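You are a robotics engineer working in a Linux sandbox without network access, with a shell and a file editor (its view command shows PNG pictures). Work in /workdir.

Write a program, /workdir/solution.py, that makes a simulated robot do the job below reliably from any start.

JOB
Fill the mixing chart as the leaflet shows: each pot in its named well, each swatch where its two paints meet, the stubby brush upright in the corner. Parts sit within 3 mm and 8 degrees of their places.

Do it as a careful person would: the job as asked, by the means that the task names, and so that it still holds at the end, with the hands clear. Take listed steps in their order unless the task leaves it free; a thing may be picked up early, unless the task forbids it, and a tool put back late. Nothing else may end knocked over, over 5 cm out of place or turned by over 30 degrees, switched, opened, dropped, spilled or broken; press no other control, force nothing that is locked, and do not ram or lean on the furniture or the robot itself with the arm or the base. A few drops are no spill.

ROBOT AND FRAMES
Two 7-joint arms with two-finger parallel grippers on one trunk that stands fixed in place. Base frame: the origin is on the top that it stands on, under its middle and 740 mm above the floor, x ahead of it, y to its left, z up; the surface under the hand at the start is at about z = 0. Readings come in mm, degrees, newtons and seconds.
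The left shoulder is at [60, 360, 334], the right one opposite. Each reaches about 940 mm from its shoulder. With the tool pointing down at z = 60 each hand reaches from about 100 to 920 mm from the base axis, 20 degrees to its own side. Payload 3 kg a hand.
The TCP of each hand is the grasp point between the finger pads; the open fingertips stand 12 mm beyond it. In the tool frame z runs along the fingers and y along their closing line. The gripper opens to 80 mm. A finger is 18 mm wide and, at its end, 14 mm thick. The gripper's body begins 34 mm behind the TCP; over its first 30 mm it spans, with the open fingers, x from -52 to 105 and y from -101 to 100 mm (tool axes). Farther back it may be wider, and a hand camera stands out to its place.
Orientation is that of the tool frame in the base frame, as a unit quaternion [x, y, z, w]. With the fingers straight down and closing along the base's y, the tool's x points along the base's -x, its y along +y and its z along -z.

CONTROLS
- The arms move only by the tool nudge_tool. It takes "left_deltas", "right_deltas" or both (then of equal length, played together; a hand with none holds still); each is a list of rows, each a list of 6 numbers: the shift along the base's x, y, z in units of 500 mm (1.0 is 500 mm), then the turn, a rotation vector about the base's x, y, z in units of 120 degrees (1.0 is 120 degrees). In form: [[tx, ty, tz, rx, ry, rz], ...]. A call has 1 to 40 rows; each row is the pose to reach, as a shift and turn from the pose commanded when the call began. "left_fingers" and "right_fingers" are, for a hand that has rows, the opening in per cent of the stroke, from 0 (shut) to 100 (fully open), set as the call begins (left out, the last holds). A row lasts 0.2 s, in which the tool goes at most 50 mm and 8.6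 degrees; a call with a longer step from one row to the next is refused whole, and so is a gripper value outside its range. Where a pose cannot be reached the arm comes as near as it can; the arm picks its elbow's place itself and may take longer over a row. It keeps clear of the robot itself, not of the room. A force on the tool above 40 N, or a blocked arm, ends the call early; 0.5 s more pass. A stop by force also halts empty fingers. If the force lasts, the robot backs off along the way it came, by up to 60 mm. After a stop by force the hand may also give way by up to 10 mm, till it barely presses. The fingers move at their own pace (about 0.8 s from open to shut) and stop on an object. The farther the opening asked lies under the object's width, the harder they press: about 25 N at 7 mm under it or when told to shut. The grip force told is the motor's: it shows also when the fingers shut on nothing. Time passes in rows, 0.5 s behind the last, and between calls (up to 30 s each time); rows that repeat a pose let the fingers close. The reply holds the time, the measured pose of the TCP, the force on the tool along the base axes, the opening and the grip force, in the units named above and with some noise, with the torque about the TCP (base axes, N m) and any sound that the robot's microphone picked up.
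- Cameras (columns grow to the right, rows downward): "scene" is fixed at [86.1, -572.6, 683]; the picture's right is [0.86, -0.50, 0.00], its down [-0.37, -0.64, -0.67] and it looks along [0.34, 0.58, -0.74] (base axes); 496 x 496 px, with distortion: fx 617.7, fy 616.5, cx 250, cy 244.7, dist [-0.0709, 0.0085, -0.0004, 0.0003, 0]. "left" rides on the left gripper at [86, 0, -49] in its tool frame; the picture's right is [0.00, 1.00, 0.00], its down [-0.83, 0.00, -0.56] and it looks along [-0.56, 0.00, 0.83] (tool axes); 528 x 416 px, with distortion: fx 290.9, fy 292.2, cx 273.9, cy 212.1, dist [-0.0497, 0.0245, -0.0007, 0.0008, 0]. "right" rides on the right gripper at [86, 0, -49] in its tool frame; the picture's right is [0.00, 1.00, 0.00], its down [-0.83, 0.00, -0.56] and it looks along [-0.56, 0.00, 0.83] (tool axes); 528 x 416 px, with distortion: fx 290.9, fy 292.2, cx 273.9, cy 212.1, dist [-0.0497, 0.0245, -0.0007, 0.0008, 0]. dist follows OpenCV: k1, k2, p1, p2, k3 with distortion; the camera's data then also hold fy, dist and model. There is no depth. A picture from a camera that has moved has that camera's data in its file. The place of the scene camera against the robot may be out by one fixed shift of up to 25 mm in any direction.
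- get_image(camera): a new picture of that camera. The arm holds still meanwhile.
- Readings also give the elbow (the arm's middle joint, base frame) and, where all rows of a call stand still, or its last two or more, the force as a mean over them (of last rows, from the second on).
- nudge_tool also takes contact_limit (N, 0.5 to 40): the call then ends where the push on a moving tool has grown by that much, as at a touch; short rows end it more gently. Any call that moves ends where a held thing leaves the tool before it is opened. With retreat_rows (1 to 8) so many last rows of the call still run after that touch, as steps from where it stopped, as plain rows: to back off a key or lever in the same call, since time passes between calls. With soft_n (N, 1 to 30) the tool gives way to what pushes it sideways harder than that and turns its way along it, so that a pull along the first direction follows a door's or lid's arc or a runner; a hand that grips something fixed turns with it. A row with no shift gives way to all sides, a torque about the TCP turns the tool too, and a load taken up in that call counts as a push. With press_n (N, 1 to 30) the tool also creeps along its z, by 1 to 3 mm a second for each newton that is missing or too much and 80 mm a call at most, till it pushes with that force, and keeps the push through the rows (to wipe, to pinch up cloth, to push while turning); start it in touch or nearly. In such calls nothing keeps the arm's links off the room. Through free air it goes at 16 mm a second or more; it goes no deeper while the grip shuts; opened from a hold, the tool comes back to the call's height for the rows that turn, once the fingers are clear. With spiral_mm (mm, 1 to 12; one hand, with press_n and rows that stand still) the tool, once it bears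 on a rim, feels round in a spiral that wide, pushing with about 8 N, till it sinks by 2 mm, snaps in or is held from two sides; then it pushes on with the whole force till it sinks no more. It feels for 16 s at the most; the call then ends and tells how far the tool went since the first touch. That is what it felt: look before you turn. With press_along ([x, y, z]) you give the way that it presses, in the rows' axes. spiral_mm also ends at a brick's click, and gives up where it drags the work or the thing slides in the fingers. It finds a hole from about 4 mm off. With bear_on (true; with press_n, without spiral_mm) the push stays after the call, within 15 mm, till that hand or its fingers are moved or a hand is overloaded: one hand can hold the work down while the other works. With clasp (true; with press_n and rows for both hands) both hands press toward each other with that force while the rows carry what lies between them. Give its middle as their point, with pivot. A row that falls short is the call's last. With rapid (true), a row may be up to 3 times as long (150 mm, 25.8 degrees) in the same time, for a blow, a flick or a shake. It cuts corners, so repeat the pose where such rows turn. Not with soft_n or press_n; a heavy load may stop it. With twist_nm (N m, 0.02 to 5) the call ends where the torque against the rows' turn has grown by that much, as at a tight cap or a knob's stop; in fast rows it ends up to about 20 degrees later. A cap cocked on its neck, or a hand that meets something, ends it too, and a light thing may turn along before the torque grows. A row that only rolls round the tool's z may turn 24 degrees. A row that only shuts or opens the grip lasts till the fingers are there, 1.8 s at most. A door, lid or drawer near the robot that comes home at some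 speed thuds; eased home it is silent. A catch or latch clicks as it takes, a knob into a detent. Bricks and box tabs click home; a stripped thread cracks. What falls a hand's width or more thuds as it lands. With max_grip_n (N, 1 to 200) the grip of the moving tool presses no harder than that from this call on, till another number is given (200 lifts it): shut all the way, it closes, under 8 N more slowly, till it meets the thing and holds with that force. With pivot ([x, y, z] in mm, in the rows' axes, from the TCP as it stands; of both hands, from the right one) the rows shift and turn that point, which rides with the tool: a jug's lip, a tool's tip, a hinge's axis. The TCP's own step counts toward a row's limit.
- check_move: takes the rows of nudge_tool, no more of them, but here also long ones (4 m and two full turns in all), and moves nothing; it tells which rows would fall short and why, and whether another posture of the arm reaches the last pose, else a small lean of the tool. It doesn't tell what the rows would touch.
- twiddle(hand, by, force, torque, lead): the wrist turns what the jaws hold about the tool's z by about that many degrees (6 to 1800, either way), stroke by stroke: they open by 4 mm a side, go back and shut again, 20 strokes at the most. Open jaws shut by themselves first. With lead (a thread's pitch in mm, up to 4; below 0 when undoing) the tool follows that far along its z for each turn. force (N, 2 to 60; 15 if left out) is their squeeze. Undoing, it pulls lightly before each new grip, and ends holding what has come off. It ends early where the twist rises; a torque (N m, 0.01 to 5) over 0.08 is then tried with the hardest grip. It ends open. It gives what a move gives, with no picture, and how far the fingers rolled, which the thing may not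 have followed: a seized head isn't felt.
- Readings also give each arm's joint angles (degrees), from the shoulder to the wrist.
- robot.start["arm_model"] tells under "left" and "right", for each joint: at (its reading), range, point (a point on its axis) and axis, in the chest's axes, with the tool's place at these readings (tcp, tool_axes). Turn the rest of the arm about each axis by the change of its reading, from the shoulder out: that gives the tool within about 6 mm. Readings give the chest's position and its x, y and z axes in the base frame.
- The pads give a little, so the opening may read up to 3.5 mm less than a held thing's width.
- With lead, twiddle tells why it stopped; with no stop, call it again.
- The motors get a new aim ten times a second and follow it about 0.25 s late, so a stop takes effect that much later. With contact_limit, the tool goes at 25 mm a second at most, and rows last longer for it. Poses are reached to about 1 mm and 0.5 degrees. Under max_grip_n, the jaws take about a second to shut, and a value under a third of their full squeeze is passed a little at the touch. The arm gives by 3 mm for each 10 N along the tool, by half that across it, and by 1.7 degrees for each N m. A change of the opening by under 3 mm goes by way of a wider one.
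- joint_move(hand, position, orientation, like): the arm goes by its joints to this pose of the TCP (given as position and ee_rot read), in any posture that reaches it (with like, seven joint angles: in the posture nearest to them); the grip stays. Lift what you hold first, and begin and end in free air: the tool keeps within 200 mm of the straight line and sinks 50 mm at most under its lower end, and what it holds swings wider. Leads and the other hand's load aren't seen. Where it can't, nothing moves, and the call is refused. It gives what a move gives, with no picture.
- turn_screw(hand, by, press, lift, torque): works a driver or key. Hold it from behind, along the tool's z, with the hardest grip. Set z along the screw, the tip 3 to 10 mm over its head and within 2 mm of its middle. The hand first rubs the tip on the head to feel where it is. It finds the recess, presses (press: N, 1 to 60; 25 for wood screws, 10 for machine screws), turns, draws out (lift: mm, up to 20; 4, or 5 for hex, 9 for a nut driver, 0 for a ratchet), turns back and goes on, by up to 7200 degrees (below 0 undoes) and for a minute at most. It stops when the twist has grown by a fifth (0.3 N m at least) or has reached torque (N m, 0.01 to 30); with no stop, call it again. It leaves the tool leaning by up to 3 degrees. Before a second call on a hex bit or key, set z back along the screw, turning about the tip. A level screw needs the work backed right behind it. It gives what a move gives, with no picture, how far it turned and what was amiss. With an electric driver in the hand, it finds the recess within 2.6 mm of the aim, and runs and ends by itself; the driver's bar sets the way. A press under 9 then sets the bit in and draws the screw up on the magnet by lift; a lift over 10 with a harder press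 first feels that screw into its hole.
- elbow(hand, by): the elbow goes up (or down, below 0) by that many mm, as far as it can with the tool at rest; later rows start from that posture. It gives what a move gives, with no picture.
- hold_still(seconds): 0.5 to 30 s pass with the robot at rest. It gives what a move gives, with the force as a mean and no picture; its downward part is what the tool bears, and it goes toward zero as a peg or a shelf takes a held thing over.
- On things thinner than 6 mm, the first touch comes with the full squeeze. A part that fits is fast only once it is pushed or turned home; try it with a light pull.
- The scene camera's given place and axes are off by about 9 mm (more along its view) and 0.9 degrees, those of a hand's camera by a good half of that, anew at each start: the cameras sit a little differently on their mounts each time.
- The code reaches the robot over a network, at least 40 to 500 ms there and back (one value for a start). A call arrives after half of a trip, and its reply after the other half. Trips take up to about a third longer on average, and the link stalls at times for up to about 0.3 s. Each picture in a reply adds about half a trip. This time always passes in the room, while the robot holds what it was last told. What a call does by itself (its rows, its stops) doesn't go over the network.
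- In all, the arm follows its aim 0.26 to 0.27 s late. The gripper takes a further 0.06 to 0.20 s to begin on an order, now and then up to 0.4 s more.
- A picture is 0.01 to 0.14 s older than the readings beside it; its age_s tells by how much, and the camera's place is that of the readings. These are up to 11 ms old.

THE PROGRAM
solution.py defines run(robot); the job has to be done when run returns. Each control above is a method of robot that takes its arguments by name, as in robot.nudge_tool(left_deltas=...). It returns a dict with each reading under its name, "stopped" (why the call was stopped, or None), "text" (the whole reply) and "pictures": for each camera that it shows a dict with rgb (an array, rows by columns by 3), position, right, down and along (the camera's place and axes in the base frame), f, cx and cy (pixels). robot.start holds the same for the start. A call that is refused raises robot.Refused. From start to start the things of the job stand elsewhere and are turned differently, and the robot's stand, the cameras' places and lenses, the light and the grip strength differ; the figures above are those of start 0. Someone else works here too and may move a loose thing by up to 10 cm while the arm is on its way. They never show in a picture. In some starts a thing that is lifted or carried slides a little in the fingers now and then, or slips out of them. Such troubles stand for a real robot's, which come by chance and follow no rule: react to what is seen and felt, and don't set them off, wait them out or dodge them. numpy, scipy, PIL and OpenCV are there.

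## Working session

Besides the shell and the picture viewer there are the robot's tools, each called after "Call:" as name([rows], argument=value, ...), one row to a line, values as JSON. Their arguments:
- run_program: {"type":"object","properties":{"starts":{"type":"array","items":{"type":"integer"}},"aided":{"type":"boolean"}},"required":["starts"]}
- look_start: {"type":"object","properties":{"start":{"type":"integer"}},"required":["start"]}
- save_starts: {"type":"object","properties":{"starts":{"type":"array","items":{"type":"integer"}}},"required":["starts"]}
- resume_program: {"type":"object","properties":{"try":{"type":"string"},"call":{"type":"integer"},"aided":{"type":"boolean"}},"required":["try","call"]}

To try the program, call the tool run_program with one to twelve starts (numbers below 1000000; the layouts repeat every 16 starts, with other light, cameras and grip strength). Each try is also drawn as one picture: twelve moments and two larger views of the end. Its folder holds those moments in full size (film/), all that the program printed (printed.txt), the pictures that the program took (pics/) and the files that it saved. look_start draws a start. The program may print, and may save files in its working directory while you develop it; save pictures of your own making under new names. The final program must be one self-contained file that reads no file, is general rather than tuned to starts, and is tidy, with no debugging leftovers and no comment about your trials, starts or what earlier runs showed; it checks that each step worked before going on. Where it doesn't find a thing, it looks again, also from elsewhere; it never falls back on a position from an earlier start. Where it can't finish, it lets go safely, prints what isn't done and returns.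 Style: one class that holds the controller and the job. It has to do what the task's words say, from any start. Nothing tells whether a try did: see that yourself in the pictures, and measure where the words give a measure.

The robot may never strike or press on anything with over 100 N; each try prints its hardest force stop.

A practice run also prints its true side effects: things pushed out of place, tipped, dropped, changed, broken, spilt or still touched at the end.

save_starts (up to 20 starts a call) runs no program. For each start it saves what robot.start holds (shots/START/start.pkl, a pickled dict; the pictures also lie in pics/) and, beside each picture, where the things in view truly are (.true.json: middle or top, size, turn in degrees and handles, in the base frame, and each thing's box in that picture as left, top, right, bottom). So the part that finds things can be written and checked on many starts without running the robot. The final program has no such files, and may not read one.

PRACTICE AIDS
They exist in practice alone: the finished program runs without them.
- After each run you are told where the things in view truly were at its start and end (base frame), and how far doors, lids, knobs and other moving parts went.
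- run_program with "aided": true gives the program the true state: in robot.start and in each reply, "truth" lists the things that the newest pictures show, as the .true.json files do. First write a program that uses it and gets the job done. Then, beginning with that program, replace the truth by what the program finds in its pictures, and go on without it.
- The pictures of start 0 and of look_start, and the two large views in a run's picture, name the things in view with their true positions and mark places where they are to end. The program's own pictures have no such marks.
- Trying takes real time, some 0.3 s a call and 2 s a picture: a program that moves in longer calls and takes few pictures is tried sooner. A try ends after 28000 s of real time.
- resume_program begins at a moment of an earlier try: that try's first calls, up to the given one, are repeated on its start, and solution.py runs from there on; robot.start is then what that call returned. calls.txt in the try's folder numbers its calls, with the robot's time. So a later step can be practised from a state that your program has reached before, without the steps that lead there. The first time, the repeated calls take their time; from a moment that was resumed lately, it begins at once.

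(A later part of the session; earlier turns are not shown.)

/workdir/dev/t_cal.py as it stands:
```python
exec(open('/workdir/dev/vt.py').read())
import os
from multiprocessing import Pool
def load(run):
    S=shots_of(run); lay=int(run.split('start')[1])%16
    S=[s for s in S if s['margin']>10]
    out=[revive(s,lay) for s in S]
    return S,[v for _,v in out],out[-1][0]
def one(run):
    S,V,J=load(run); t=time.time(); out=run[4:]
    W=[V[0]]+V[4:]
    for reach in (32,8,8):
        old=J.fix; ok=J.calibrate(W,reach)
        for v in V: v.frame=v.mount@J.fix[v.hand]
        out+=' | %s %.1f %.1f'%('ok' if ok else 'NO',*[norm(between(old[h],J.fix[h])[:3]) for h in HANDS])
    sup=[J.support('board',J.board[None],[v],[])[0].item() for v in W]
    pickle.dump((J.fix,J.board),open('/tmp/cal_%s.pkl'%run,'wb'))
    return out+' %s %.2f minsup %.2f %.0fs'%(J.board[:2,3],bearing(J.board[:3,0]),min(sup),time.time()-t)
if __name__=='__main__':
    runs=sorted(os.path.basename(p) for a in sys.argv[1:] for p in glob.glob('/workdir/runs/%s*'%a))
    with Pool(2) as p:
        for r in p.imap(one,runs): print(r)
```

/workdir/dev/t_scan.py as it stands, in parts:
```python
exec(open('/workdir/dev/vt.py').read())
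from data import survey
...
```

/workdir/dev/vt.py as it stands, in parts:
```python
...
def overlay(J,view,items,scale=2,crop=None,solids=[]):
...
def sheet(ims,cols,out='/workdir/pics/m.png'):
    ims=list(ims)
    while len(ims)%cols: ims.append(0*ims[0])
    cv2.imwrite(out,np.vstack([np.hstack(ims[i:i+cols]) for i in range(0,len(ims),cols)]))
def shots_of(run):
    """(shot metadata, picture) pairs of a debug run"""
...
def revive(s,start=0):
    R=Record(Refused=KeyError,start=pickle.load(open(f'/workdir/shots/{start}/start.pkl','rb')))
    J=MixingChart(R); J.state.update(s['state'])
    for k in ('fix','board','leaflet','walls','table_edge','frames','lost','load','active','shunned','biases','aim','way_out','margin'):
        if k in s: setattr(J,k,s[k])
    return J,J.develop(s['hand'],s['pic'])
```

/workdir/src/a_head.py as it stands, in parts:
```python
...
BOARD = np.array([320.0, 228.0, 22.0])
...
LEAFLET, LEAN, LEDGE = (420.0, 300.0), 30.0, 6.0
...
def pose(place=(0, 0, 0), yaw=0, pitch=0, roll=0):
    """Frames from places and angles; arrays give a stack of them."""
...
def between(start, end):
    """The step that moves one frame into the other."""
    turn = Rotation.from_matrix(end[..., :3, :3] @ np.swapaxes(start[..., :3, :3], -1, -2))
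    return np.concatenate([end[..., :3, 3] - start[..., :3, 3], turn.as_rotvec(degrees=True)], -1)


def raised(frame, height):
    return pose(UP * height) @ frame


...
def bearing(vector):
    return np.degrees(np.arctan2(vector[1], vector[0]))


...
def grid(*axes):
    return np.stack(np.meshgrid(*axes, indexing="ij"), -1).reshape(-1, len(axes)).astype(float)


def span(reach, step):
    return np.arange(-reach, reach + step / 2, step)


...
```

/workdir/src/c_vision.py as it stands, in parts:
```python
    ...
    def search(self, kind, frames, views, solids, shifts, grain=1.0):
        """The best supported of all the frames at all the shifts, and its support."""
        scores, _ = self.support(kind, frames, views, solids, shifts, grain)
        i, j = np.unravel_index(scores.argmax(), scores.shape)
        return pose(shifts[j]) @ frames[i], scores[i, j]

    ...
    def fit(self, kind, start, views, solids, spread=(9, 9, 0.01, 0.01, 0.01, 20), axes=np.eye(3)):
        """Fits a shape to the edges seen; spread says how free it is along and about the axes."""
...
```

```bash
cd /workdir && sed -n 1,235p src/f_job.py
```

```text
    # ---- Getting to know the table ----

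    def find_board(self):
        """Looks from high up, from one place after another, until the board shows, and gives that view."""
        for x, y in product((330, 450), (50, -250, 350)):
            for view in self.look_at((x, y, 0), 450, slant=10, hand="right"):
                seen = self.spot_board(view, pose((x, y, BOARD[2]), -90), 160, 30)
                if seen is not None:
                    self.move_board(seen)
                    return view
        raise RuntimeError("the board is not in sight")

    def find_room(self):
        """Finds the leaflet, and gives the views ahead, to the right and to the left that show the room."""
        middle, ahead = self.board[:3, 3] * (1, 1, 0), []
        for yaw in (0, -25, 25):
            ahead += self.look_at(middle + (230, 0, 60), 480, yaw, 38, "right")
            self.leaflet = self.spot_leaflet(ahead)
            if self.leaflet is not None:
                return (ahead, self.look_at((450, middle[1] - 450, 0), 500, -20, 20, "right"),
                        self.look_at((400, middle[1] + 450, 0), 500, 60, 30, "left"))
        raise RuntimeError("the leaflet is not in sight")

    def measure_room(self, ahead, right, left):
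        """Measures the leaflet, the walls behind it and to the left, and the table's open edge on the right."""
        leaflet, middle = self.spot_leaflet(ahead), self.board[1, 3]
        self.leaflet = self.leaflet if leaflet is None else leaflet
        back = self.spot_line(ahead + right, pose(grid(np.arange(self.leaflet[0, 3] + 100, 1100, 2), middle, 0), 90))
        edge = self.spot_line(right, pose(grid(380, np.arange(middle - 250, -1100, -3), 0)))
        side = self.spot_line(left, pose(grid(380, np.arange(middle + 250, 1200, 3), 0)))
        self.walls = [self.walls[0] if back is None else back[0], self.walls[1] if side is None else side[1]]
        self.table_edge = self.table_edge if edge is None else edge[1] + 15

    def study_board(self, views):
        """Adds views of the board by both cameras to the given ones, until they agree on where it is."""
        for turn in (0, 20):
            for hand, side in HANDS.items():
                for yaw, slant, distance in ((0, 0, 300), (70, 25, 230), (-70, 25, 230), (0, 35, 220), (0, -15, 210)):
                    views += self.look_at(self.board[:3, 3], distance, (yaw + turn) * side, slant, hand)
            self.calibrate(views, 32)
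            if self.calibrate(views, 8):
                return
        raise RuntimeError("the views of the board do not agree")

    def get_ready(self):
        """Raises the hands, finds board and room, calibrates both cameras on the board and surveys the table."""
        lifts = {hand: np.outer(np.linspace(0.1, 1, 10), [0, 0, (420 - self.tool(hand)[2, 3]) / 500, 0, 0, 0])
                 for hand in HANDS}
        self.call("nudge_tool", **{hand + "_deltas": rows.tolist() for hand, rows in lifts.items()})
        self.park("left")
        views, room = [self.find_board()], self.find_room()
        self.measure_room(*room)
        self.study_board(views)
        views += sum(room, [])
        self.correct(views)
        self.measure_room(*room)
        self.margin = 7.0
        for yaw, slant in ((0, 5), (40, 20)):
            if len(self.frames) < len(PARTS):
                self.survey(views, yaw, slant)
        self.sort_names(views)

    def survey(self, views, yaw, slant):
        """Adds views of the whole table to the given ones, and finds the parts that are not known in them."""
        for y, x in product(np.linspace(self.table_edge + 180, self.walls[1] - 200, 4), (self.walls[0] - 240, 200)):
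            views += self.look_at((x, y, 0), 340, yaw, slant * np.sign(x - 300))
        tiles = self.table_points(36)
        tiles = tiles[~self.over_board(tiles, -10)]
        self.scan(views, sorted(tiles, key=lambda tile: -self.clutter(tile, views)), 0.1)

    def seek(self, name, near, turn=0):
        """Finds a part again: from three sides around where it last was, then farther out, then all over."""
        views = []
        for distance, reach in ((230, 110), (340, 220)):
            for yaw, slant in ((0, 5), (65, 28), (-65, 28)):
                views += self.look_at((*near[:2], 0), distance, yaw + turn, slant)
            self.follow_board(views[-3:])
            self.review(views[-3:])
            self.scan(views, self.tiles(near, reach), 0.45)
            self.scan(views, self.tiles(near, min(reach, 150)), 0.25, tumbled=True)
            if name in self.frames:
                return
        self.survey(views, 30 + turn, 15)

    def follow_board(self, views):
        """Follows the board as it is nudged about and lines up the views that show it; False if they miss it."""
        parts = [self.body_of(*item) for item in self.frames.items()]
        sightings = [(view, self.spot_board(view, self.board, 10, 2, parts, (9, 9, 0.5, 0.2, 0.2, 4), 0.42))
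                     for view in views if self.support("board", self.board[None], [view], parts)[1] > 40]
        found = [(view, seen) for view, seen in sightings if seen is not None]
        if found:
            self.move_board(found[0][1])
        for view, seen in found[1:]:
            view.frame = found[0][1] @ inv(seen) @ view.frame
        return bool(found) or not sightings

    def check_board(self, views):
        """Follows the board; if the views miss it, it counts as lost and the last viewpoint is shunned."""
        if not self.follow_board(views):
            self.shunned.append((self.active, self.aim))
            self.lost["board"] = self.board[:3, 3]
            raise RuntimeError("the board is not where it was")

    # ---- Choosing grasps and places ----

    def closing_lines(self, name):
        """The directions along which the fingers can close on a part, each with the part's width there."""
        kind, frame = PARTS[name][0], self.frames[name]
        size, axes = SIZE[kind], frame[:3, :3]
        if kind == "swatch":
            return [(axes[:, i] * side, size[i]) for i, side in product(range(3), (-1, 1)) if abs(axes[2, i]) < 0.72]
        if abs(frame[2, 2]) > 0.95:
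            return [(line, size[0]) for line in (frame @ pose(yaw=np.arange(0, 360, 15)))[:, :3, 0]]
        lines = [(unit(np.cross(axes[:, 2], UP)), size[0])]
        if kind == "pot" and abs(frame[2, 2]) < 0.5:
            lines.append((axes[:, 2], size[2]))
        return [(line * side, width) for (line, width), side in product(lines, (-1, 1))]

    def grasp_point(self, name, tilt):
        """Where the TCP takes a part: with the fingertips clear of what it lies on, and of the board once it sits."""
        kind, frame = PARTS[name][0], self.frames[name]
        upright, bottom = frame[2, 2] > 0.8, self.lowest(kind, frame)
        point = frame[:3, 3] + frame[:3, 2] * (GRIP_HEIGHT[kind] - SIZE[kind][2] / 2) * (upright or kind == "brush")
        floor = max(bottom + upright * (DEPTH - 1), BOARD[2] - 1 if self.over_board(point, 5) else 0)
        tips = 12 * np.cos(np.radians(tilt)) + 9 * np.sin(np.radians(abs(tilt)))
        point[2] = max(point[2], floor + tips + 2.5, 2 * frame[2, 3] - bottom - 27)
        return point

    def grasps(self, name, tilts, skews, shifts, gaps):
        """Ways to take a part. The fingers may lean, sit off its middle, or come askew so that closing turns it."""
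        kind, frame, options = PARTS[name][0], self.frames[name], []
        standing = kind in RINGS and abs(frame[2, 2]) > 0.95
        points = {tilt: self.grasp_point(name, tilt) for tilt in tilts}
        for line, width in self.closing_lines(name):
            fingers, slope = unit(line * line[2] - UP), np.degrees(np.arcsin(line[2]))
            axes = pose()
            axes[:3, :3] = np.c_[np.cross(line, fingers), line, fingers]
            length = norm(axes[:3, 0] @ frame[:3, :3] * SIZE[kind])
            turns = [(skew, 0) for skew in skews if abs(skew) <= 0.75 * length * (not standing)]
            turns += [(0, slope)] * int(abs(slope) > 6)
            offsets = np.unique(np.clip(shifts, *max(length / 2 - 11, 4.5) * np.array([-1, 1])))
            lifts = (0, 5) if standing and len(shifts) > 1 else (0,)
            for tilt, (skew, roll), shift, lift, gap in product(tilts, turns, offsets, lifts, gaps):
                square = pose(points[tilt] + UP * lift) @ axes @ pose((shift, 0, 0))
                load = Record(name=name, width=width, grip=inv(square @ pose(pitch=tilt)) @ frame, sure=True)
                cost = 0.5 * abs(tilt) + 0.7 * abs(slope) + 0.3 * abs(roll) + 2 * (abs(skew) + abs(shift) + lift)
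                cost += 35 * load.grip[2, 2] * (abs(frame[2, 2]) < 0.7)
                options.append(Record(tool=square @ pose(roll=roll) @ pose(yaw=skew, pitch=tilt), load=load,
                                      opening=width + gap + 16 * bool(skew), cost=cost + 3 * (16 - gap)))
        return options

    def free_spots(self, hand, name):
        """Open places on the table, near a part and in easy reach, where it could be taken up again in any way."""
        points, solids, spots = self.table_points(30), self.solids(name)[1:], []
        feet = {side: norm((points - model["point"][0])[:, :2], axis=1) for side, model in self.models.items()}
        merit = 3 * np.minimum(self.distance(points + UP * 10, solids), 65)
        merit += np.minimum(self.distance(points + UP * 70, solids), 150)
        merit += np.minimum(points[:, 1] - self.table_edge, 100) + np.minimum(points[:, 0], 220)
        merit += np.minimum(np.minimum(*feet.values()), 260) - np.maximum(feet[hand], 560)
        merit -= 0.1 * norm(points - self.frames[name][:3, 3], axis=1)
        for _ in range(4):
            spots.append(points[merit.argmax()])
            merit[norm(points - spots[-1], axis=1) < 65] = -np.inf
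        return spots

    def choose(self, hand, load, frames, costs, start):
        """The cheapest of the frames at which the hand can leave its load, or None."""
        tools, solids = frames @ inv(load.grip), self.solids(load.name)
        strains, postures = self.postures(hand, tools, self.hand_spheres(load.width + 8), solids, HOVER)
        totals = costs + strains + 0.08 * abs(postures - start).sum(1)
        best = totals.argmin()
        goal = Record(frame=frames[best], joints=postures[best], cost=totals[best], final=not np.any(costs))
        return goal if goal.cost < np.inf else None

    def layover(self, hand, load, start, limit):
        """Where to set a part down for a new grasp: turned toward upright if it can be, else flat, else as it is."""
        kind, loose = PARTS[load.name][0], pose(-self.frames[load.name][:3, 3]) @ self.frames[load.name]
        frame = self.settled(kind, loose)
        line, options = (frame @ inv(load.grip))[:3, 1], [(550, raised(loose, 10 - self.lowest(kind, loose)))]
        for turn, whole in ((0, 0), (90, 90), (-90, -90), (68, 90), (-68, -90)):
            if not turn or (frame[2, 2] < 0.7 and load.sure and (turn == whole or kind != "brush")):
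                rest, turned = (moved(frame, np.r_[0, 0, 0, line * angle]) for angle in (whole, turn))
                options.append((150 * (2 - rest[2, 2]) + abs(whole - turn), raised(turned, -self.lowest(kind, turned))))
        spots, yaws = self.free_spots(hand, load.name), np.arange(-120, 240, 30)
        for cost, turned in sorted((option for option in options if option[0] < limit), key=lambda option: option[0]):
            frames = np.concatenate([pose(spot, yaws) @ turned for spot in spots])
            unturned = (turned[2, 2] < 0.7) * (yaws < 60)
            costs = cost + np.add.outer(12 * np.arange(len(spots)), 40 * unturned).ravel()
            choice = self.choose(hand, load, frames, costs, start)
            if choice:
                return choice
        return None

    def destination(self, hand, load, start, aside, limit=np.inf):
        """The part's place on the chart if it can go there as it is held, else a place on the table, else None."""
        yaws = np.arange(0, 360, 15 if PARTS[load.name][0] in RINGS else 180)
        goal = None if aside or not load.sure else self.choose(hand, load, self.slot(load.name, yaws), 0, start)
        return goal or (self.layover(hand, load, start, limit) if limit > 150 else None)

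    def plan(self, name, aside=False):
        """The best hand and grasp for a part, judged by both the taking and the leaving, or None."""
        solids, best, limit = self.solids(), None, np.inf
        for *variants, enough in GRASPS:
            grasps = self.grasps(name, *variants)
            for hand, opening in product(HANDS, sorted({grasp.opening for grasp in grasps})):
                group = [grasp for grasp in grasps if grasp.opening == opening]
                tools, spheres = np.array([grasp.tool for grasp in group]), self.hand_spheres(opening)
                costs, postures = self.postures(hand, tools, spheres, solids, HOVER)
                costs += [grasp.cost for grasp in group] + 0.03 * abs(postures - self.joints(hand)).sum(1)
                costs += 5 * np.clip(6 - self.hand_room(tools, spheres, self.solids(name)[1:]), 0, 6)
                costs += 8 * (hand != self.active) + 0.06 * max(0, -HANDS[hand] * tools[0, 1, 3])
                for i in np.argsort(costs)[:3 if self.frames[name][2, 2] > 0.7 else 8]:
                    load, left = group[i].load, limit - costs[i] if costs[i] < limit else 0
                    goal = left and self.destination(hand, load, postures[i], aside, left)
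                    if goal and goal.cost < left:
                        best = Record(hand=hand, joints=postures[i], aside=aside, final=goal.final, **vars(group[i]))
                        limit = costs[i] + goal.cost
            if limit < enough + 150 * aside:
                break
        return best

    def make_way(self, name, spot, seated):
        """A plan that sets aside the nearest other part around a spot, or None; placed ones only if seated is set."""
        gaps = {other: norm(frame[:2, 3] - spot[:2]) + 45 * self.seated(other)
                for other, frame in self.frames.items() if other != name and (seated or not self.seated(other))}
        plans = (self.plan(other, aside=True) for other in sorted(gaps, key=gaps.get) if gaps[other] < 125)
        return next(filter(None, plans), None)

    def next_step(self, name, staged):
        """A plan for the part itself, or for another that is in its way, or None."""
        place = self.slot(name)[:3, 3]
        if not self.vacant(name):
            return self.make_way(name, place, False)
        plan = self.plan(name)
        if not plan:
```

```bash
cd /workdir && sed -n 236,460p src/f_job.py; cat src/z_final.py src/z_debug.py
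```

```text
            return self.make_way(name, self.frames[name][:3, 3], self.over_board(self.frames[name][:3, 3]))
        return staged and not plan.final and self.make_way(name, place, False) or plan

    # ---- Handling ----

    def pick(self, plan):
        """Looks at the part from just above, grasps it and lifts it."""
        hand, name = plan.hand, plan.load.name
        before, above = self.frames[name], raised(plan.tool, HOVER)
        self.travel(hand, above, plan.joints)
        self.set_fingers(plan.opening)
        self.review([self.look()], [name])
        if self.lost:
            raise RuntimeError(f"not where it was: {', '.join(self.lost)}")
        tool = self.frames[name] @ inv(before) @ plan.tool
        if self.hand_room(tool, self.hand_spheres(plan.opening), self.solids()) < -1.5:
            raise RuntimeError(f"the hand has no room at the {name}")
        self.way_out = raised(tool, HOVER)
        stopped = self.slide(self.way_out) or self.slide(tool, contact_limit=5)
        if not stopped and norm(between(self.tool(hand), tool)) < 3.5:
            self.set_fingers(0)
            width, held = self.state[hand + "_width"] + 0.7, inv(self.tool(hand))
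            if -5.5 < width - plan.load.width < 9:
                sure = width < plan.load.width + 1.5
                grip = pose((held @ tool)[:3, 3] * (1, 0, 1)) @ plan.load.grip if sure else held @ self.frames[name]
                self.load = Record(name=name, width=max(width, plan.load.width), grip=grip, sure=sure)
                self.rise()
                return
            self.set_fingers(width + 8)
        self.shunned.append((hand, above))
        self.lose(name)
        raise RuntimeError(f"the fingers got no hold of the {name}")

    def rise(self):
        """Brings the hand back up the way it came down."""
        if self.way_out is not None:
            self.slide(raised(self.aim, self.way_out[2, 3] - self.aim[2, 3]))
            self.way_out = None

    def gauge(self, view):
        """Measures how the part sits between the fingers, if it shows; tells whether it has slid there."""
        name, tool = self.load.name, self.tool(view.hand)
        kind, axes = PARTS[name][0], level_axes(tool)
        guess, _ = self.search(kind, self.frames[name][None], [view], [], grid(span(2, 1), span(1.5, 0.75), 0) @ axes.T)
        kept, support = self.fit(kind, guess, [view], [], (2, 1.5, 0.3, 0.5, 1, 1), axes)
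        frame, best, pads = kept, support + 0.06, apply(tool, grid((-7, 0, 7), 0, (0, 6, 12)))
        for angle in span(36, 6):
            frames = [moved(kept, np.r_[axes @ (x, 0, z), axes[:, 1] * angle])
                      for x, z in grid(span(8, 4), np.arange(-22, 7, 2))]
            start, _ = self.search(kind, np.array(frames), [view], [], grid(span(2, 1), span(0.7, 0.7), 0) @ axes.T)
            found, merit = self.fit(kind, start, [view], [], (2, 1.5, 2, 0.5, 4, 1), axes)
            change = norm(between(kept, found) * np.repeat([1, 0.7], 3))
            held = self.distance(pads, [solid(found, SIZE[kind])]).min() < 1
            if held and change > 1.5 and merit - 0.004 * change > best:
                frame, best = found, merit - 0.004 * change
        if best < 0.5:
            self.load.sure = False
            return False
        self.frames[name], self.load.grip = frame, inv(tool) @ frame
        return frame is not kept

    def insert(self, slot):
        """Lowers the held part into its place, feeling for it where it meets the rim; tells whether it went in."""
        name, tool = self.load.name, slot @ inv(self.load.grip)
        axes, offsets = level_axes(tool), grid(span(4, 0.25), span(4, 0.25), 0)
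        bias = self.biases.setdefault((self.active, PARTS[name][0]), np.zeros(3))
        belief = np.exp(-norm((offsets - bias) / (2, 1.1, 1), axis=1) ** 2)
        for _ in range(4):
            aim = pose(axes @ offsets[belief.argmax()]) @ tool
            if self.slide(raised(aim, DEPTH + 3.5), contact_limit=6):
                return False
            if not self.slide(raised(aim, -2.5), 2.5, contact_limit=3.5):
                self.load.sure = False
                return False
            *landed, height = (self.frames[name] - slot)[:3, 3] @ axes
            if height < 3:
                bias[:2] += 0.4 * (landed - bias[:2])
                return True
            belief *= 1 - 0.9 * np.exp(-(norm(offsets[:, :2] - landed, axis=1) / 0.9) ** 2)
        self.nudge(np.zeros((2, 6)), press_n=3, spiral_mm=4, press_along=[0, 0, -1])
        self.aim = self.tool(self.active)
        return self.frames[name][2, 3] - slot[2, 3] < 3

    def set_down(self):
        """Lowers the held part straight down until it touches; tells whether it did."""
        name = self.load.name
        rest = raised(self.aim, -self.lowest(PARTS[name][0], self.frames[name]))
        return bool(self.slide(raised(rest, 6), contact_limit=4) or self.slide(raised(rest, -20), 2.5, contact_limit=3))

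    def release(self):
        width, self.load = self.state[self.active + "_width"], None
        self.set_fingers(width + 8.5)
        self.rise()

    def deliver(self, aside):
        """Takes the held part to its place or to a free spot on the table, lets go there and checks the result."""
        hand, name, misses = self.active, self.load.name, 0
        for _ in range(6):
            goal = self.destination(hand, self.load, self.joints(hand), aside or misses > 1)
            if not goal:
                break
            self.travel(hand, raised(goal.frame @ inv(self.load.grip), HOVER), goal.joints)
            view, board = self.look(), self.board
            if self.gauge(view) or (goal.final and not self.load.sure):
                continue
            if goal.final:
                self.check_board([view])
            frame, self.way_out = self.board @ inv(board) @ goal.frame, self.aim
            if self.insert(frame) if goal.final else self.set_down():
                self.release()
                self.frames[name] = frame if goal.final else self.settled(PARTS[name][0], self.frames[name])
                view = self.look()
                if goal.final:
                    self.check_board([view])
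                self.review([view], [name])
                return
            misses += 1
            self.rise()
        raise RuntimeError(f"the {name} could not be left where it should")

    def let_go(self):
        """Lowers the held part straight down until it rests, and opens the fingers there."""
        name, self.way_out = self.load.name, self.aim
        self.set_down()
        self.release()
        self.lose(name)

    # ---- The job ----

    def recover(self):
        """Gets back to a safe state: the hand up and empty, and everything found that was lost."""
        self.rise()
        if self.load:
            try:
                self.deliver(aside=True)
            except RuntimeError:
                if self.load:
                    self.let_go()
        if self.lost.pop("board", None) is not None:
            self.find_board()
        for _ in range(3):
            if self.lost:
                name = next(iter(self.lost))
                self.seek(name, self.lost[name])
                self.lost.pop(name, None)

    def place(self, name):
        """Brings one part to its place, over as many grasps as it takes."""
        last, staged = self.board[:3, 3], False
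        for attempt in range(18):
            try:
                last = self.lost.get(name, last)
                self.recover()
                if self.seated(name):
                    return
                if name not in self.frames:
                    self.seek(name, last, 30 * (attempt % 3 - 1))
                    if name not in self.frames:
                        return
                    continue
                frame, plan = self.frames[name], self.next_step(name, staged and self.frames[name][2, 2] > 0.9)
                if not plan:
                    return
                self.pick(plan)
                self.deliver(plan.aside)
                staged = not plan.final and frame[2, 2] > 0.9
            except self.troubles as trouble:
                self.report(trouble)

    def fill(self):
        """Places the parts in the leaflet's order, going back for any that had to make way."""
        given_up = []
        for _ in range(2 * len(PARTS)):
            waiting = [name for name in PARTS if not self.seated(name) and name not in given_up]
            if not waiting:
                return
            self.place(waiting[0])
            if not self.seated(waiting[0]):
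                given_up.append(waiting[0])

    def inspect(self):
        """Looks over the whole chart from three sides and checks each part that is taken to be in its place."""
        views = []
        for yaw, slant in ((0, 5), (60, 25), (-60, 25)):
            views += self.look_at(self.board[:3, 3], 270, yaw, slant)
        self.check_board(views)
        self.review(views, [name for name in PARTS if self.seated(name)], 0.3)
        self.sort_names(views)

    @staticmethod
    def report(trouble):
        print(f"Trouble: {trouble}.")

    def finish(self):
        """Lets go, clears the hands away and tells what is not done."""
        for step in (self.rise, lambda: self.load and self.let_go(), lambda: self.active and self.park(self.active)):
            try:
                step()
            except self.troubles as trouble:
                self.report(trouble)
        missing = [name for name in PARTS if not self.seated(name)]
        print(f"Not in place: {', '.join(missing)}." if missing else "The chart is complete.")

    def run(self):
        try:
            self.get_ready()
            for _ in range(3):
                self.fill()
                self.inspect()
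                if all(map(self.seated, PARTS)):
                    break
        except self.troubles as trouble:
            self.report(trouble)
        finally:
            self.finish()


def run(robot):
    MixingChart(robot).run()
import pickle, time, traceback, copy
np.set_printoptions(precision=2, suppress=True, linewidth=200)
def _d(T):
    return '%s y%.0f t%.0f' % (T[:3, 3].round(1), np.degrees(np.arctan2(-T[0, 1], T[1, 1])), np.degrees(np.arctan2(T[2, 0], -T[2, 2])))
class Debug(MixingChart):
    def __init__(self, robot):
        self.f = open('log.txt', 'w'); self.n = 0; self.t0 = time.time(); self.shots = []; self.events = []; self.pecks = 0; self.sup = None
        super().__init__(robot)
    def log(self, *a):
        print('%4d %6.1f %5.0f' % (self.n, self.state['t'], time.time() - self.t0), *a, file=self.f, flush=True)
    def report(self, t):
        self.log('TROUBLE', t, traceback.format_exc() if isinstance(t, ValueError) else ''); self.events.append('%d:%s' % (self.n, str(t).replace('the ', '').replace(' swatch', '')[:34]))
    def call(self, control, **a):
        self.n += 1; h = self.active or 'left'; held = self.load and self.load.name
        try: r = super().call(control, **a)
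        except self.robot.Refused as e:
            extra = ''
            if control == 'joint_move':
                q = np.array([a['like']]); T = self.forward(h, q)[0]
                extra = (_d(T[0]), q.round(), 'arm', self.arm_room(h, q).round(), 'hand', self.hand_room(T, self.hand_spheres(self.state[h + '_width']), self.fixtures()[3:] + self.other_arm(h)).round())
            self.log('REFUSED', control, h, extra or a, e); raise
        except RuntimeError:
            self.log('SLIP', control, held, _d(self.tool(h)), self.state['stopped']); raise
        if control == 'joint_move':
            q = self.joints(h)[None]
            self.log('  jm', h, _d(self.tool(h)), 'err', norm(self.tool(h)[:3, 3] - a['position']).round(1), 'dq', abs(self.joints(h) - a['like']).max().round(0), self.joints(h).round(), 'w', self.state[h + '_width'], 'arm', self.arm_room(h, q).round(), r or '')
        if r and 'as much as was asked' not in r: self.log('STOP', control, r, self.state[h + '_contact_force'], _d(self.tool(h)))
        if any(w in self.state['text'] for w in ('sound', 'thud', 'click', 'heard')): self.log('SOUND', [l for l in self.state['text'].split('\n') if any(w in l for w in ('sound', 'thud', 'click', 'heard'))])
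        return r
    def slide(self, goal, *a, **k):
        hand = self.active; q = self.joints(hand); r = super().slide(goal, *a, **k)
        self.log('  sl', goal[:3, 3].round(1), 'err', between(goal, self.tool(hand)), k.get('contact_limit', ''), 'F', self.state[hand + '_contact_force'], 'dq', abs(self.joints(hand) - q).max().round(0), 'w', self.state[hand + '_width'], (r or '')[:18])
        if k.get('contact_limit') == 3.5:
            self.pecks += 1; self.log('  peck', ((self.frames[self.load.name] - self._slot)[:3, 3] @ level_axes(goal)), np.array(self.state[hand + '_contact_force']) @ level_axes(goal))
        return r
    def insert(self, slot):
        self._slot = slot; p = self.pecks; r = super().insert(slot); T = self.tool(self.active)
        self.log('INSERT', self.load.name, self.active, r, self.pecks - p, (self.frames[self.load.name] - slot)[:3, 3] @ level_axes(T), _d(T)); return r
    def set_fingers(self, width):
        super().set_fingers(width); hand = self.active; self.log('  fingers', round(width, 1), self.state[hand + '_width'], self.state[hand + '_grip_force'], 'F', self.state[hand + '_contact_force'])
    def develop(self, hand, picture):
        if hasattr(self, 'load'):
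            self.n += 1
            self.shots.append(copy.deepcopy(dict(n=self.n, hand=hand, pic={k: v for k, v in picture.items() if k != 'rgb'}, state={k: v for k, v in self.state.items() if k not in ('pictures', 'truth')},
                 **{k: getattr(self, k) for k in ('fix', 'board', 'leaflet', 'walls', 'table_edge', 'frames', 'lost', 'load', 'active', 'shunned', 'biases', 'aim', 'way_out', 'margin')})))
            self.log('  look', hand, len(self.shots) - 1)
        return super().develop(hand, picture)
    def calibrate(self, s, reach):
        r = super().calibrate(s, reach); self.log('CAL', r, len(s), self.board[:3, 3], bearing(self.board[:3, 0]).round(2), [between(pose(), f) for f in self.fix.values()]); return r
    def measure_room(self, *a):
        super().measure_room(*a); self.log('ROOM', np.round(self.walls), round(self.table_edge), self.leaflet[:3, 3].round())
    def scan(self, *a, **k):
        old = set(self.frames)
        if len(old) == len(PARTS): return
        super().scan(*a, **k)
        self.log('SCAN', a[2:], k, {n: (self.frames[n][:3, 3].round().tolist(), self.frames[n][2, 2].round(2).item()) for n in self.frames if n not in old}, 'missing', [n for n in PARTS if n not in self.frames])
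    def plan(self, name, *a, **k):
        p = super().plan(name, *a, **k)
        self.log('PLAN', name, self.frames[name][:3, 3].round(), self.frames[name][2, :3], p and (p.hand, _d(p.tool), int(p.opening), 'final' if p.final else 'layover', p.aside)); return p
    def refine(self, *a):
        r = super().refine(*a); self.ref = r; return r
    def track(self, name, views, least):
        old = self.frames[name]; seated = self.seated(name); super().track(name, views, least)
        self.log('TRACK' if least > .26 else '  track', name, 'seated' if seated else 'loose', 'ok' if name in self.frames else 'LOST', between(old, self.ref[0]), 'sup %.2f' % self.ref[1])
    def sort_names(self, views):
        old = dict(self.frames); super().sort_names(views)
        ch = [n for n in old if old[n] is not self.frames.get(n)]
        self.log('NAMES', ch)
        if ch: self.events.append('renamed %s' % ch)
    def fit(self, kind, start, *a, **k):
        r = super().fit(kind, start, *a, **k); self.sup = round(r[1], 2); self.fits = getattr(self, 'fits', [])[-3:] + [r]
        return r
    def follow_board(self, views):
        old = self.board
        try: return super().follow_board(views)
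        finally: self.log('BOARD', between(old, self.board)[[0, 1, 5]], self.sup, 'dz %.2f' % (self.fits[-1][0][2, 3] - BOARD[2]))
    def gauge(self, view):
        old = self.frames[self.load.name]; A = np.kron(np.eye(2), level_axes(self.tool(view.hand))); r = super().gauge(view)
        new = self.frames[self.load.name]
        self.log('GAUGE', self.load.name, 'SLID' if r else 'ok' if self.load.sure else 'UNSURE', (between(old, new) @ A).round(1), '%.2f' % self.support(PARTS[self.load.name][0], new[None], [view], [])[0].item())
        if r or not self.load.sure: self.events.append('%d:%s' % (self.n, 'slid' if r else 'unsure'))
        return r
    def pick(self, plan):
        if self.n > 1500: raise SystemError('too many calls')
        super().pick(plan)
        if not self.load.sure: self.events.append('%d:rough' % self.n)
    def seek(self, name, *a):
        self.log('SEEK', name); self.events.append('seek ' + name.replace(' swatch', '')); return super().seek(name, *a)
def run(robot):
    J = Debug(robot)
    try: J.run()
    except Exception: J.log(traceback.format_exc()); print('CRASH', traceback.format_exc()[-300:])
    pickle.dump(J.shots, open('shots.pkl', 'wb'))
    import resource; print('calls', J.n, 'real', round(time.time() - J.t0), 'MB', resource.getrusage(0).ru_maxrss >> 10, 'pecks', J.pecks, J.events[:14])
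```

Call:
run_program(starts=[144])

```text
start 144: the program ran to its end; ended at 28 s after 15 calls; force stops 0; side effects: none; picture: runs/024_start144/film.png
truly, at the start (base frame, mm): yellow sample pot middle [359.0, 428.0, 17.0], turned -100.0 degrees; green sample pot middle [208.0, 467.0, 17.0], turned -47.0 degrees; black sample pot middle [428.0, 469.0, 17.0], turned -155.0 degrees; white sample pot middle [311.0, 374.0, 17.0], turned -149.0 degrees; blue sample pot middle [435.0, 374.0, 17.0], turned 80.0 degrees; red sample pot middle [368.0, 489.0, 17.0], turned -121.0 degrees; cream swatch middle [185.0, -203.0, 10.0], turned -21.0 degrees; pale pink swatch middle [380.0, -300.0, 10.0], turned 59.0 degrees; mint swatch middle [452.0, -195.0, 10.0], turned -137.0 degrees; grey swatch middle [386.0, -108.0, 10.0], turned -108.0 degrees; leaf green swatch middle [652.0, -74.0, 10.0], turned 120.0 degrees; violet swatch middle [273.0, -138.0, 10.0], turned 173.0 degrees; navy swatch middle [485.0, -132.0, 10.0], turned 10.0 degrees; orange swatch middle [521.0, -224.0, 10.0], turned -164.0 degrees; crimson swatch middle [228.0, -289.0, 10.0], turned 40.0 degrees; brown swatch middle [285.0, -44.0, 10.0], turned 171.0 degrees
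truly, at the end (base frame, mm): yellow sample pot middle [359.0, 428.0, 17.0], turned -100.0 degrees; green sample pot middle [208.0, 467.0, 17.0], turned -47.0 degrees; black sample pot middle [428.0, 469.0, 17.0], turned -155.0 degrees; white sample pot middle [311.0, 374.0, 17.0], turned -149.0 degrees; blue sample pot middle [435.0, 374.0, 17.0], turned 80.0 degrees; red sample pot middle [368.0, 489.0, 17.0], turned -121.0 degrees; cream swatch middle [185.0, -203.0, 10.0], turned -21.0 degrees; pale pink swatch middle [380.0, -300.0, 10.0], turned 59.0 degrees; mint swatch middle [452.0, -195.0, 10.0], turned -137.0 degrees; grey swatch middle [386.0, -108.0, 10.0], turned -108.0 degrees; leaf green swatch middle [652.0, -74.0, 10.0], turned 120.0 degrees; violet swatch middle [273.0, -138.0, 10.0], turned 173.0 degrees; teal swatch middle [183.0, -58.0, 10.0], turned -142.0 degrees; navy swatch middle [485.0, -132.0, 10.0], turned 10.0 degrees; orange swatch middle [521.0, -224.0, 10.0], turned -164.0 degrees; crimson swatch middle [228.0, -289.0, 10.0], turned 40.0 degrees
Not in place: yellow pot, magenta pot, green pot, black pot, white pot, blue pot, red pot, cream swatch, pale pink swatch, mint swatch, grey swatch, leaf green swatch, violet swatch, teal swatch, navy swatch, orange swatch, crimson swatch, brown swatch, maroon swatch, brush.
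calls 15 real 43 MB 194 pecks 0 ['14:leaflet is not in sight']
```

```bash
cd /workdir && cat runs/024_start144/log.txt; ls runs/024_start144/pics; cat dev/vt.py; cat dev/t_leaf.py; cat mont.py
```

```text
   2    4.6     4   jm left [339.6 370.  470. ] y-0 t-0 err 0.4 dq 1.0 [ -3. -51.   0. 141.   0.  89.  -2.] w 79.9 arm [19.] 
   3    6.7     6   jm right [309.3  50.2 362.1] y0 t24 err 0.7 dq 2.0 [ 48.  -4.   3. 118.  19.  83.  46.] w 80.0 arm [56.] 
   5    7.8     9   look right 0
   6   14.1    19   jm right [405.5  72.5 393.8] y30 t-3 err 0.4 dq 4.0 [ 48.  -3.   4. 114.  -1.  66.  22.] w 80.0 arm [56.] 
   8   15.2    23   look right 1
   9   17.1    25   jm right [415.3  56.7 394.3] y35 t-4 err 0.4 dq 3.0 [ 47.  -4.   3. 115.  -1.  65.  15.] w 80.0 arm [56.] 
  11   18.1    28   look right 2
  12   21.4    32   jm right [396.8  88.4 393.9] y25 t-4 err 0.5 dq 5.0 [ 48.  -2.   5. 112.  -2.  66.  29.] w 80.0 arm [56.] 
  14   22.5    36   look right 3
  14   22.5    39 TROUBLE the leaflet is not in sight 
  15   27.9    43   jm right [ 339.8 -370.5  470. ] y-0 t-0 err 0.5 dq 0.0 [ -2. -51.  -0. 141.  -0.  89.  -2.] w 80.0 arm [31.] 
000_left.json
000_left.png
000_right.json
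000_right.png
000_scene.json
000_scene.png
006_right.json
006_right.png
010_right.json
010_right.png
013_right.json
013_right.png
017_right.json
017_right.png
import sys,glob,pickle,time; sys.path.insert(0,'/workdir/dev')
exec(''.join(open(f).read() for f in sorted(glob.glob('/workdir/src/[a-y]_*.py'))))
np.set_printoptions(precision=2,suppress=True,linewidth=170)
def mk(J,h,r,im):
    J.state.update(r); return J.develop(h,im['pictures'][h])
def yaw_of(T): return np.degrees(np.arctan2(T[1,0],T[0,0]))
def overlay(J,view,items,scale=2,crop=None,solids=[]):
    I=(np.clip(view.light/np.percentile(view.light,99),0,1)**(1/2.2)*255).astype(np.uint8)[:,:,::-1]
    I=cv2.resize(I,None,fx=scale,fy=scale,interpolation=cv2.INTER_CUBIC)
    for kind,T in items:
        _,px,n,sh=J.trace(view,kind,T[None],solids)
        for p in px[0][sh[0]]: cv2.circle(I,tuple(np.round(((p+.5)*scale-.5)*16).astype(int)),16,(0,255,255),-1,cv2.LINE_AA,4)
    if crop:
        c=(J.project(view,items[0][1][:3,3])*scale).astype(int); I=cv2.getRectSubPix(I,(crop,crop),tuple(map(float,c)))
    return I[::-1,::-1].copy()
def sheet(ims,cols,out='/workdir/pics/m.png'):
    ims=list(ims)
    while len(ims)%cols: ims.append(0*ims[0])
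    cv2.imwrite(out,np.vstack([np.hstack(ims[i:i+cols]) for i in range(0,len(ims),cols)]))
def shots_of(run):
    """(shot metadata, picture) pairs of a debug run"""
    import os,json
    S=pickle.load(open(f'/workdir/runs/{run}/shots.pkl','rb'))
    files=sorted(glob.glob(f'/workdir/runs/{run}/pics/*_left.png')+glob.glob(f'/workdir/runs/{run}/pics/*_right.png'),key=lambda f:int(os.path.basename(f).split('_')[0]))
    files=[f for f in files if not os.path.basename(f).startswith('000')]
    if len(files)!=len(S): print('MISMATCH',len(files),len(S))
    for s,f in zip(S,files):
        s['file']=f; s['pic']=dict(s['pic'],rgb=cv2.imread(f)[:,:,::-1].copy())
    return S
def revive(s,start=0):
    R=Record(Refused=KeyError,start=pickle.load(open(f'/workdir/shots/{start}/start.pkl','rb')))
    J=MixingChart(R); J.state.update(s['state'])
    for k in ('fix','board','leaflet','walls','table_edge','frames','lost','load','active','shunned','biases','aim','way_out','margin'):
        if k in s: setattr(J,k,s[k])
    return J,J.develop(s['hand'],s['pic'])
exec(open('/workdir/dev/t_cal.py').read().split('def one')[0])
def one(run):
    S,V,J=load(run); out='%2d %s'%(int(run.split('start')[1])%16,run[9:])
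    F=J.spot_leaflet(V[1:2]); out+=' raw %s'%(None if F is None else F[:2,3].round())
    J.fix,J.board=pickle.load(open('/tmp/cal_%s.pkl'%run,'rb')); J.correct(V)
    for W in (V[1:2],V):
        t=time.time(); F=J.spot_leaflet(W)
        out+=' | %s %.2f %.0fs'%(between(pose(roll=60,yaw=-90),F)[[0,1,2,5]].round(1),J.support('leaflet',F[None],W,[])[0].item(),time.time()-t) if F is not None else ' | None'
    return out
runs=sorted(os.path.basename(p) for a in sys.argv[1:] for p in glob.glob('/workdir/runs/%s*'%a))
with Pool(2) as p: print('\n'.join(sorted(p.map(one,runs))))
import sys,cv2,numpy as np,os
def mont(files,out,cols=3,scale=1.0,flip=True):
    ims=[]
    for f in files:
        im=cv2.imread(f)
        if flip and 'scene' not in f: im=im[::-1,::-1].copy()
        im=cv2.resize(im,(int(528*scale),int(416*scale)),interpolation=cv2.INTER_CUBIC if scale>1 else cv2.INTER_AREA)
        cv2.putText(im,os.path.basename(f)[:-4],(4,16),0,.5,(0,255,255),1)
        ims.append(im)
    while len(ims)%cols: ims.append(np.zeros_like(ims[0]))
    cv2.imwrite(out,np.vstack([np.hstack(ims[i:i+cols]) for i in range(0,len(ims),cols)]))
if __name__=='__main__':
    mont(sys.argv[4:],sys.argv[1],int(sys.argv[2]),float(sys.argv[3]))
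```

View /workdir/runs/024_start144/film.png

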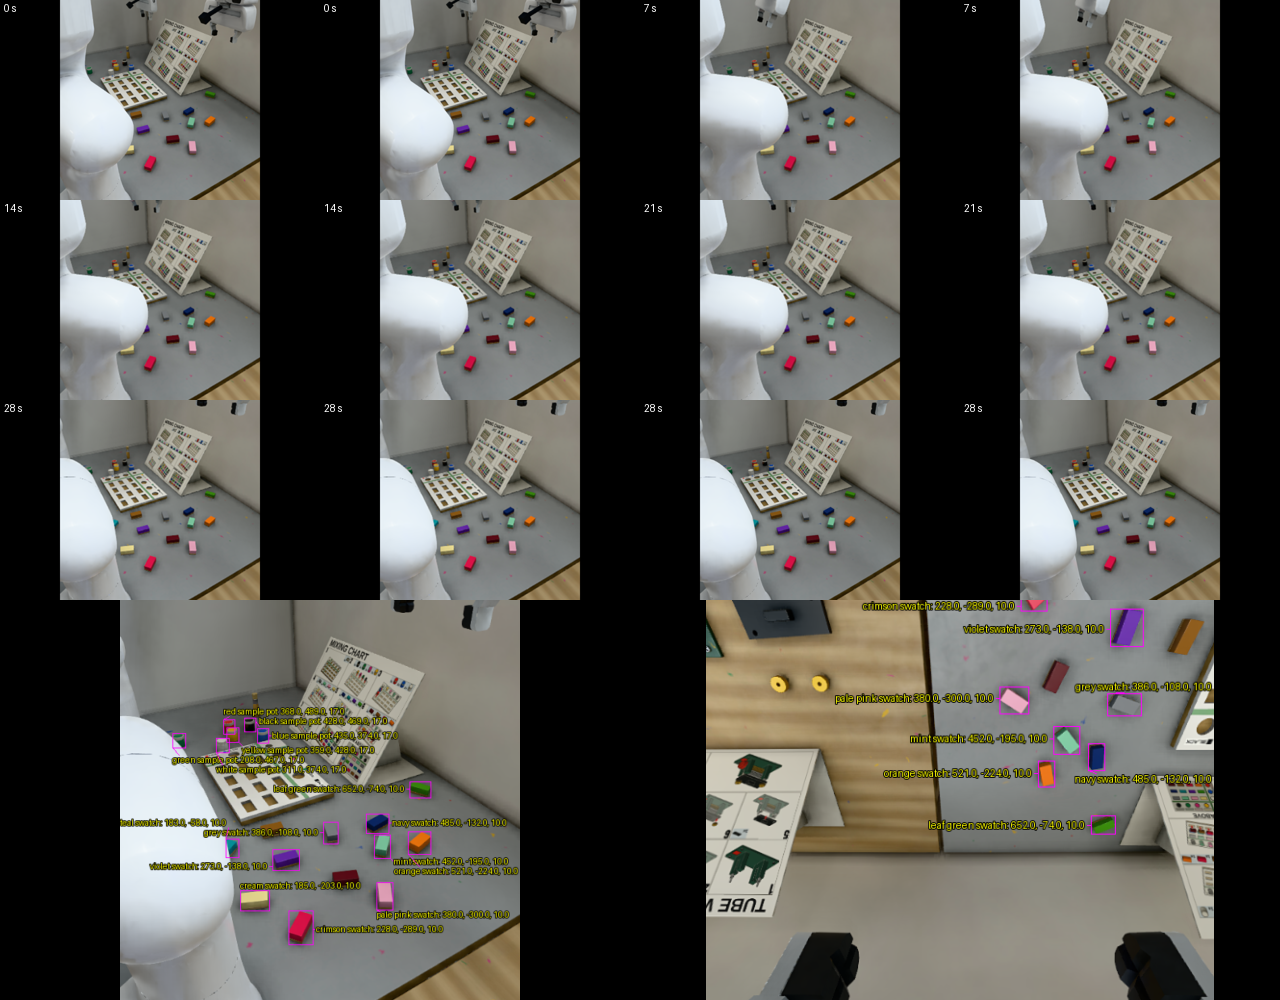

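```bash
cd /workdir && mkdir -p keep && cp -r runs/024_start144 keep/ && cat > /tmp/a.py <<'E'
exec(open('/workdir/dev/vt.py').read())
S=shots_of('024_start144')
V=[]
for s in S[1:]:
    J,v=revive(s,0); V.append(v)
print(J.board[:3,3],bearing(J.board[:3,0]))
ims=[]
for k in (1,2,3):
    views=V[:k]
    u, v, yaw = grid(span(168, 12), np.arange(120, 300, 9), span(12, 4)).T
    frames = raised(J.board, LEDGE - BOARD[2]) @ pose(np.c_[u, v, 0 * u], yaw, 0, 90 - LEAN)
    f1, s1 = J.search("leaflet", frames, views, [], np.zeros((1, 3)), grain=7)
    frames = pose(f1[:3, 3], span(3, 1)) @ pose(-f1[:3, 3]) @ f1
    f2, s2 = J.search("leaflet", frames, views, [], grid(span(14, 2), span(14, 2), 0), grain=3)
    f3, s3 = J.fit("leaflet", f2, views, [], (9, 9, 1, 1, 1, 3))
    for f,s in ((f1,s1),(f2,s2),(f3,s3)): print(k,between(pose(roll=60,yaw=-90),f),round(s,2))
    ims.append(overlay(J,V[k-1],[('leaflet',f3)],scale=1.3))
ims.append(overlay(J,V[0],[('board',J.board)],scale=1.3))
sheet(ims,2)
E
python3 /tmp/a.py; grep ROOM runs/0*_start{0,16,32,112}/log.txt 2>/dev/null | tail -6
```

```text
[354.39 175.19  22.  ] -89.99963420307068
1 [537.39 211.19   6.    -0.     0.     0.  ] 0.64
1 [543.39 215.19   6.    -0.     0.    -1.  ] 0.54
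1 [543.3  215.23   5.56   0.68  -1.76  -0.8 ] 0.42
2 [537.39 211.19   6.    -0.     0.     0.  ] 0.64
2 [543.39 217.19   6.    -0.     0.    -1.  ] 0.54
2 [542.25 215.14   6.99   0.46  -0.72  -0.73] 0.41
3 [537.39 211.19   6.    -0.     0.     0.  ] 0.64
3 [543.39 215.19   6.    -0.     0.    -1.  ] 0.53
3 [543.06 215.37   5.82   0.64  -1.68  -0.81] 0.41
runs/016_start32/log.txt:  15   30.1    60 ROOM [747. 762.] -428 [547. 212.   8.]
runs/016_start32/log.txt:  49   90.3   147 ROOM [744. 765.] -422 [544. 213.   5.]
runs/021_start112/log.txt:  15   48.6   152 ROOM [737. 776.] -414 [533. 222.   9.]
runs/021_start112/log.txt:  49  112.1   333 ROOM [743. 778.] -421 [535. 204.   6.]
```

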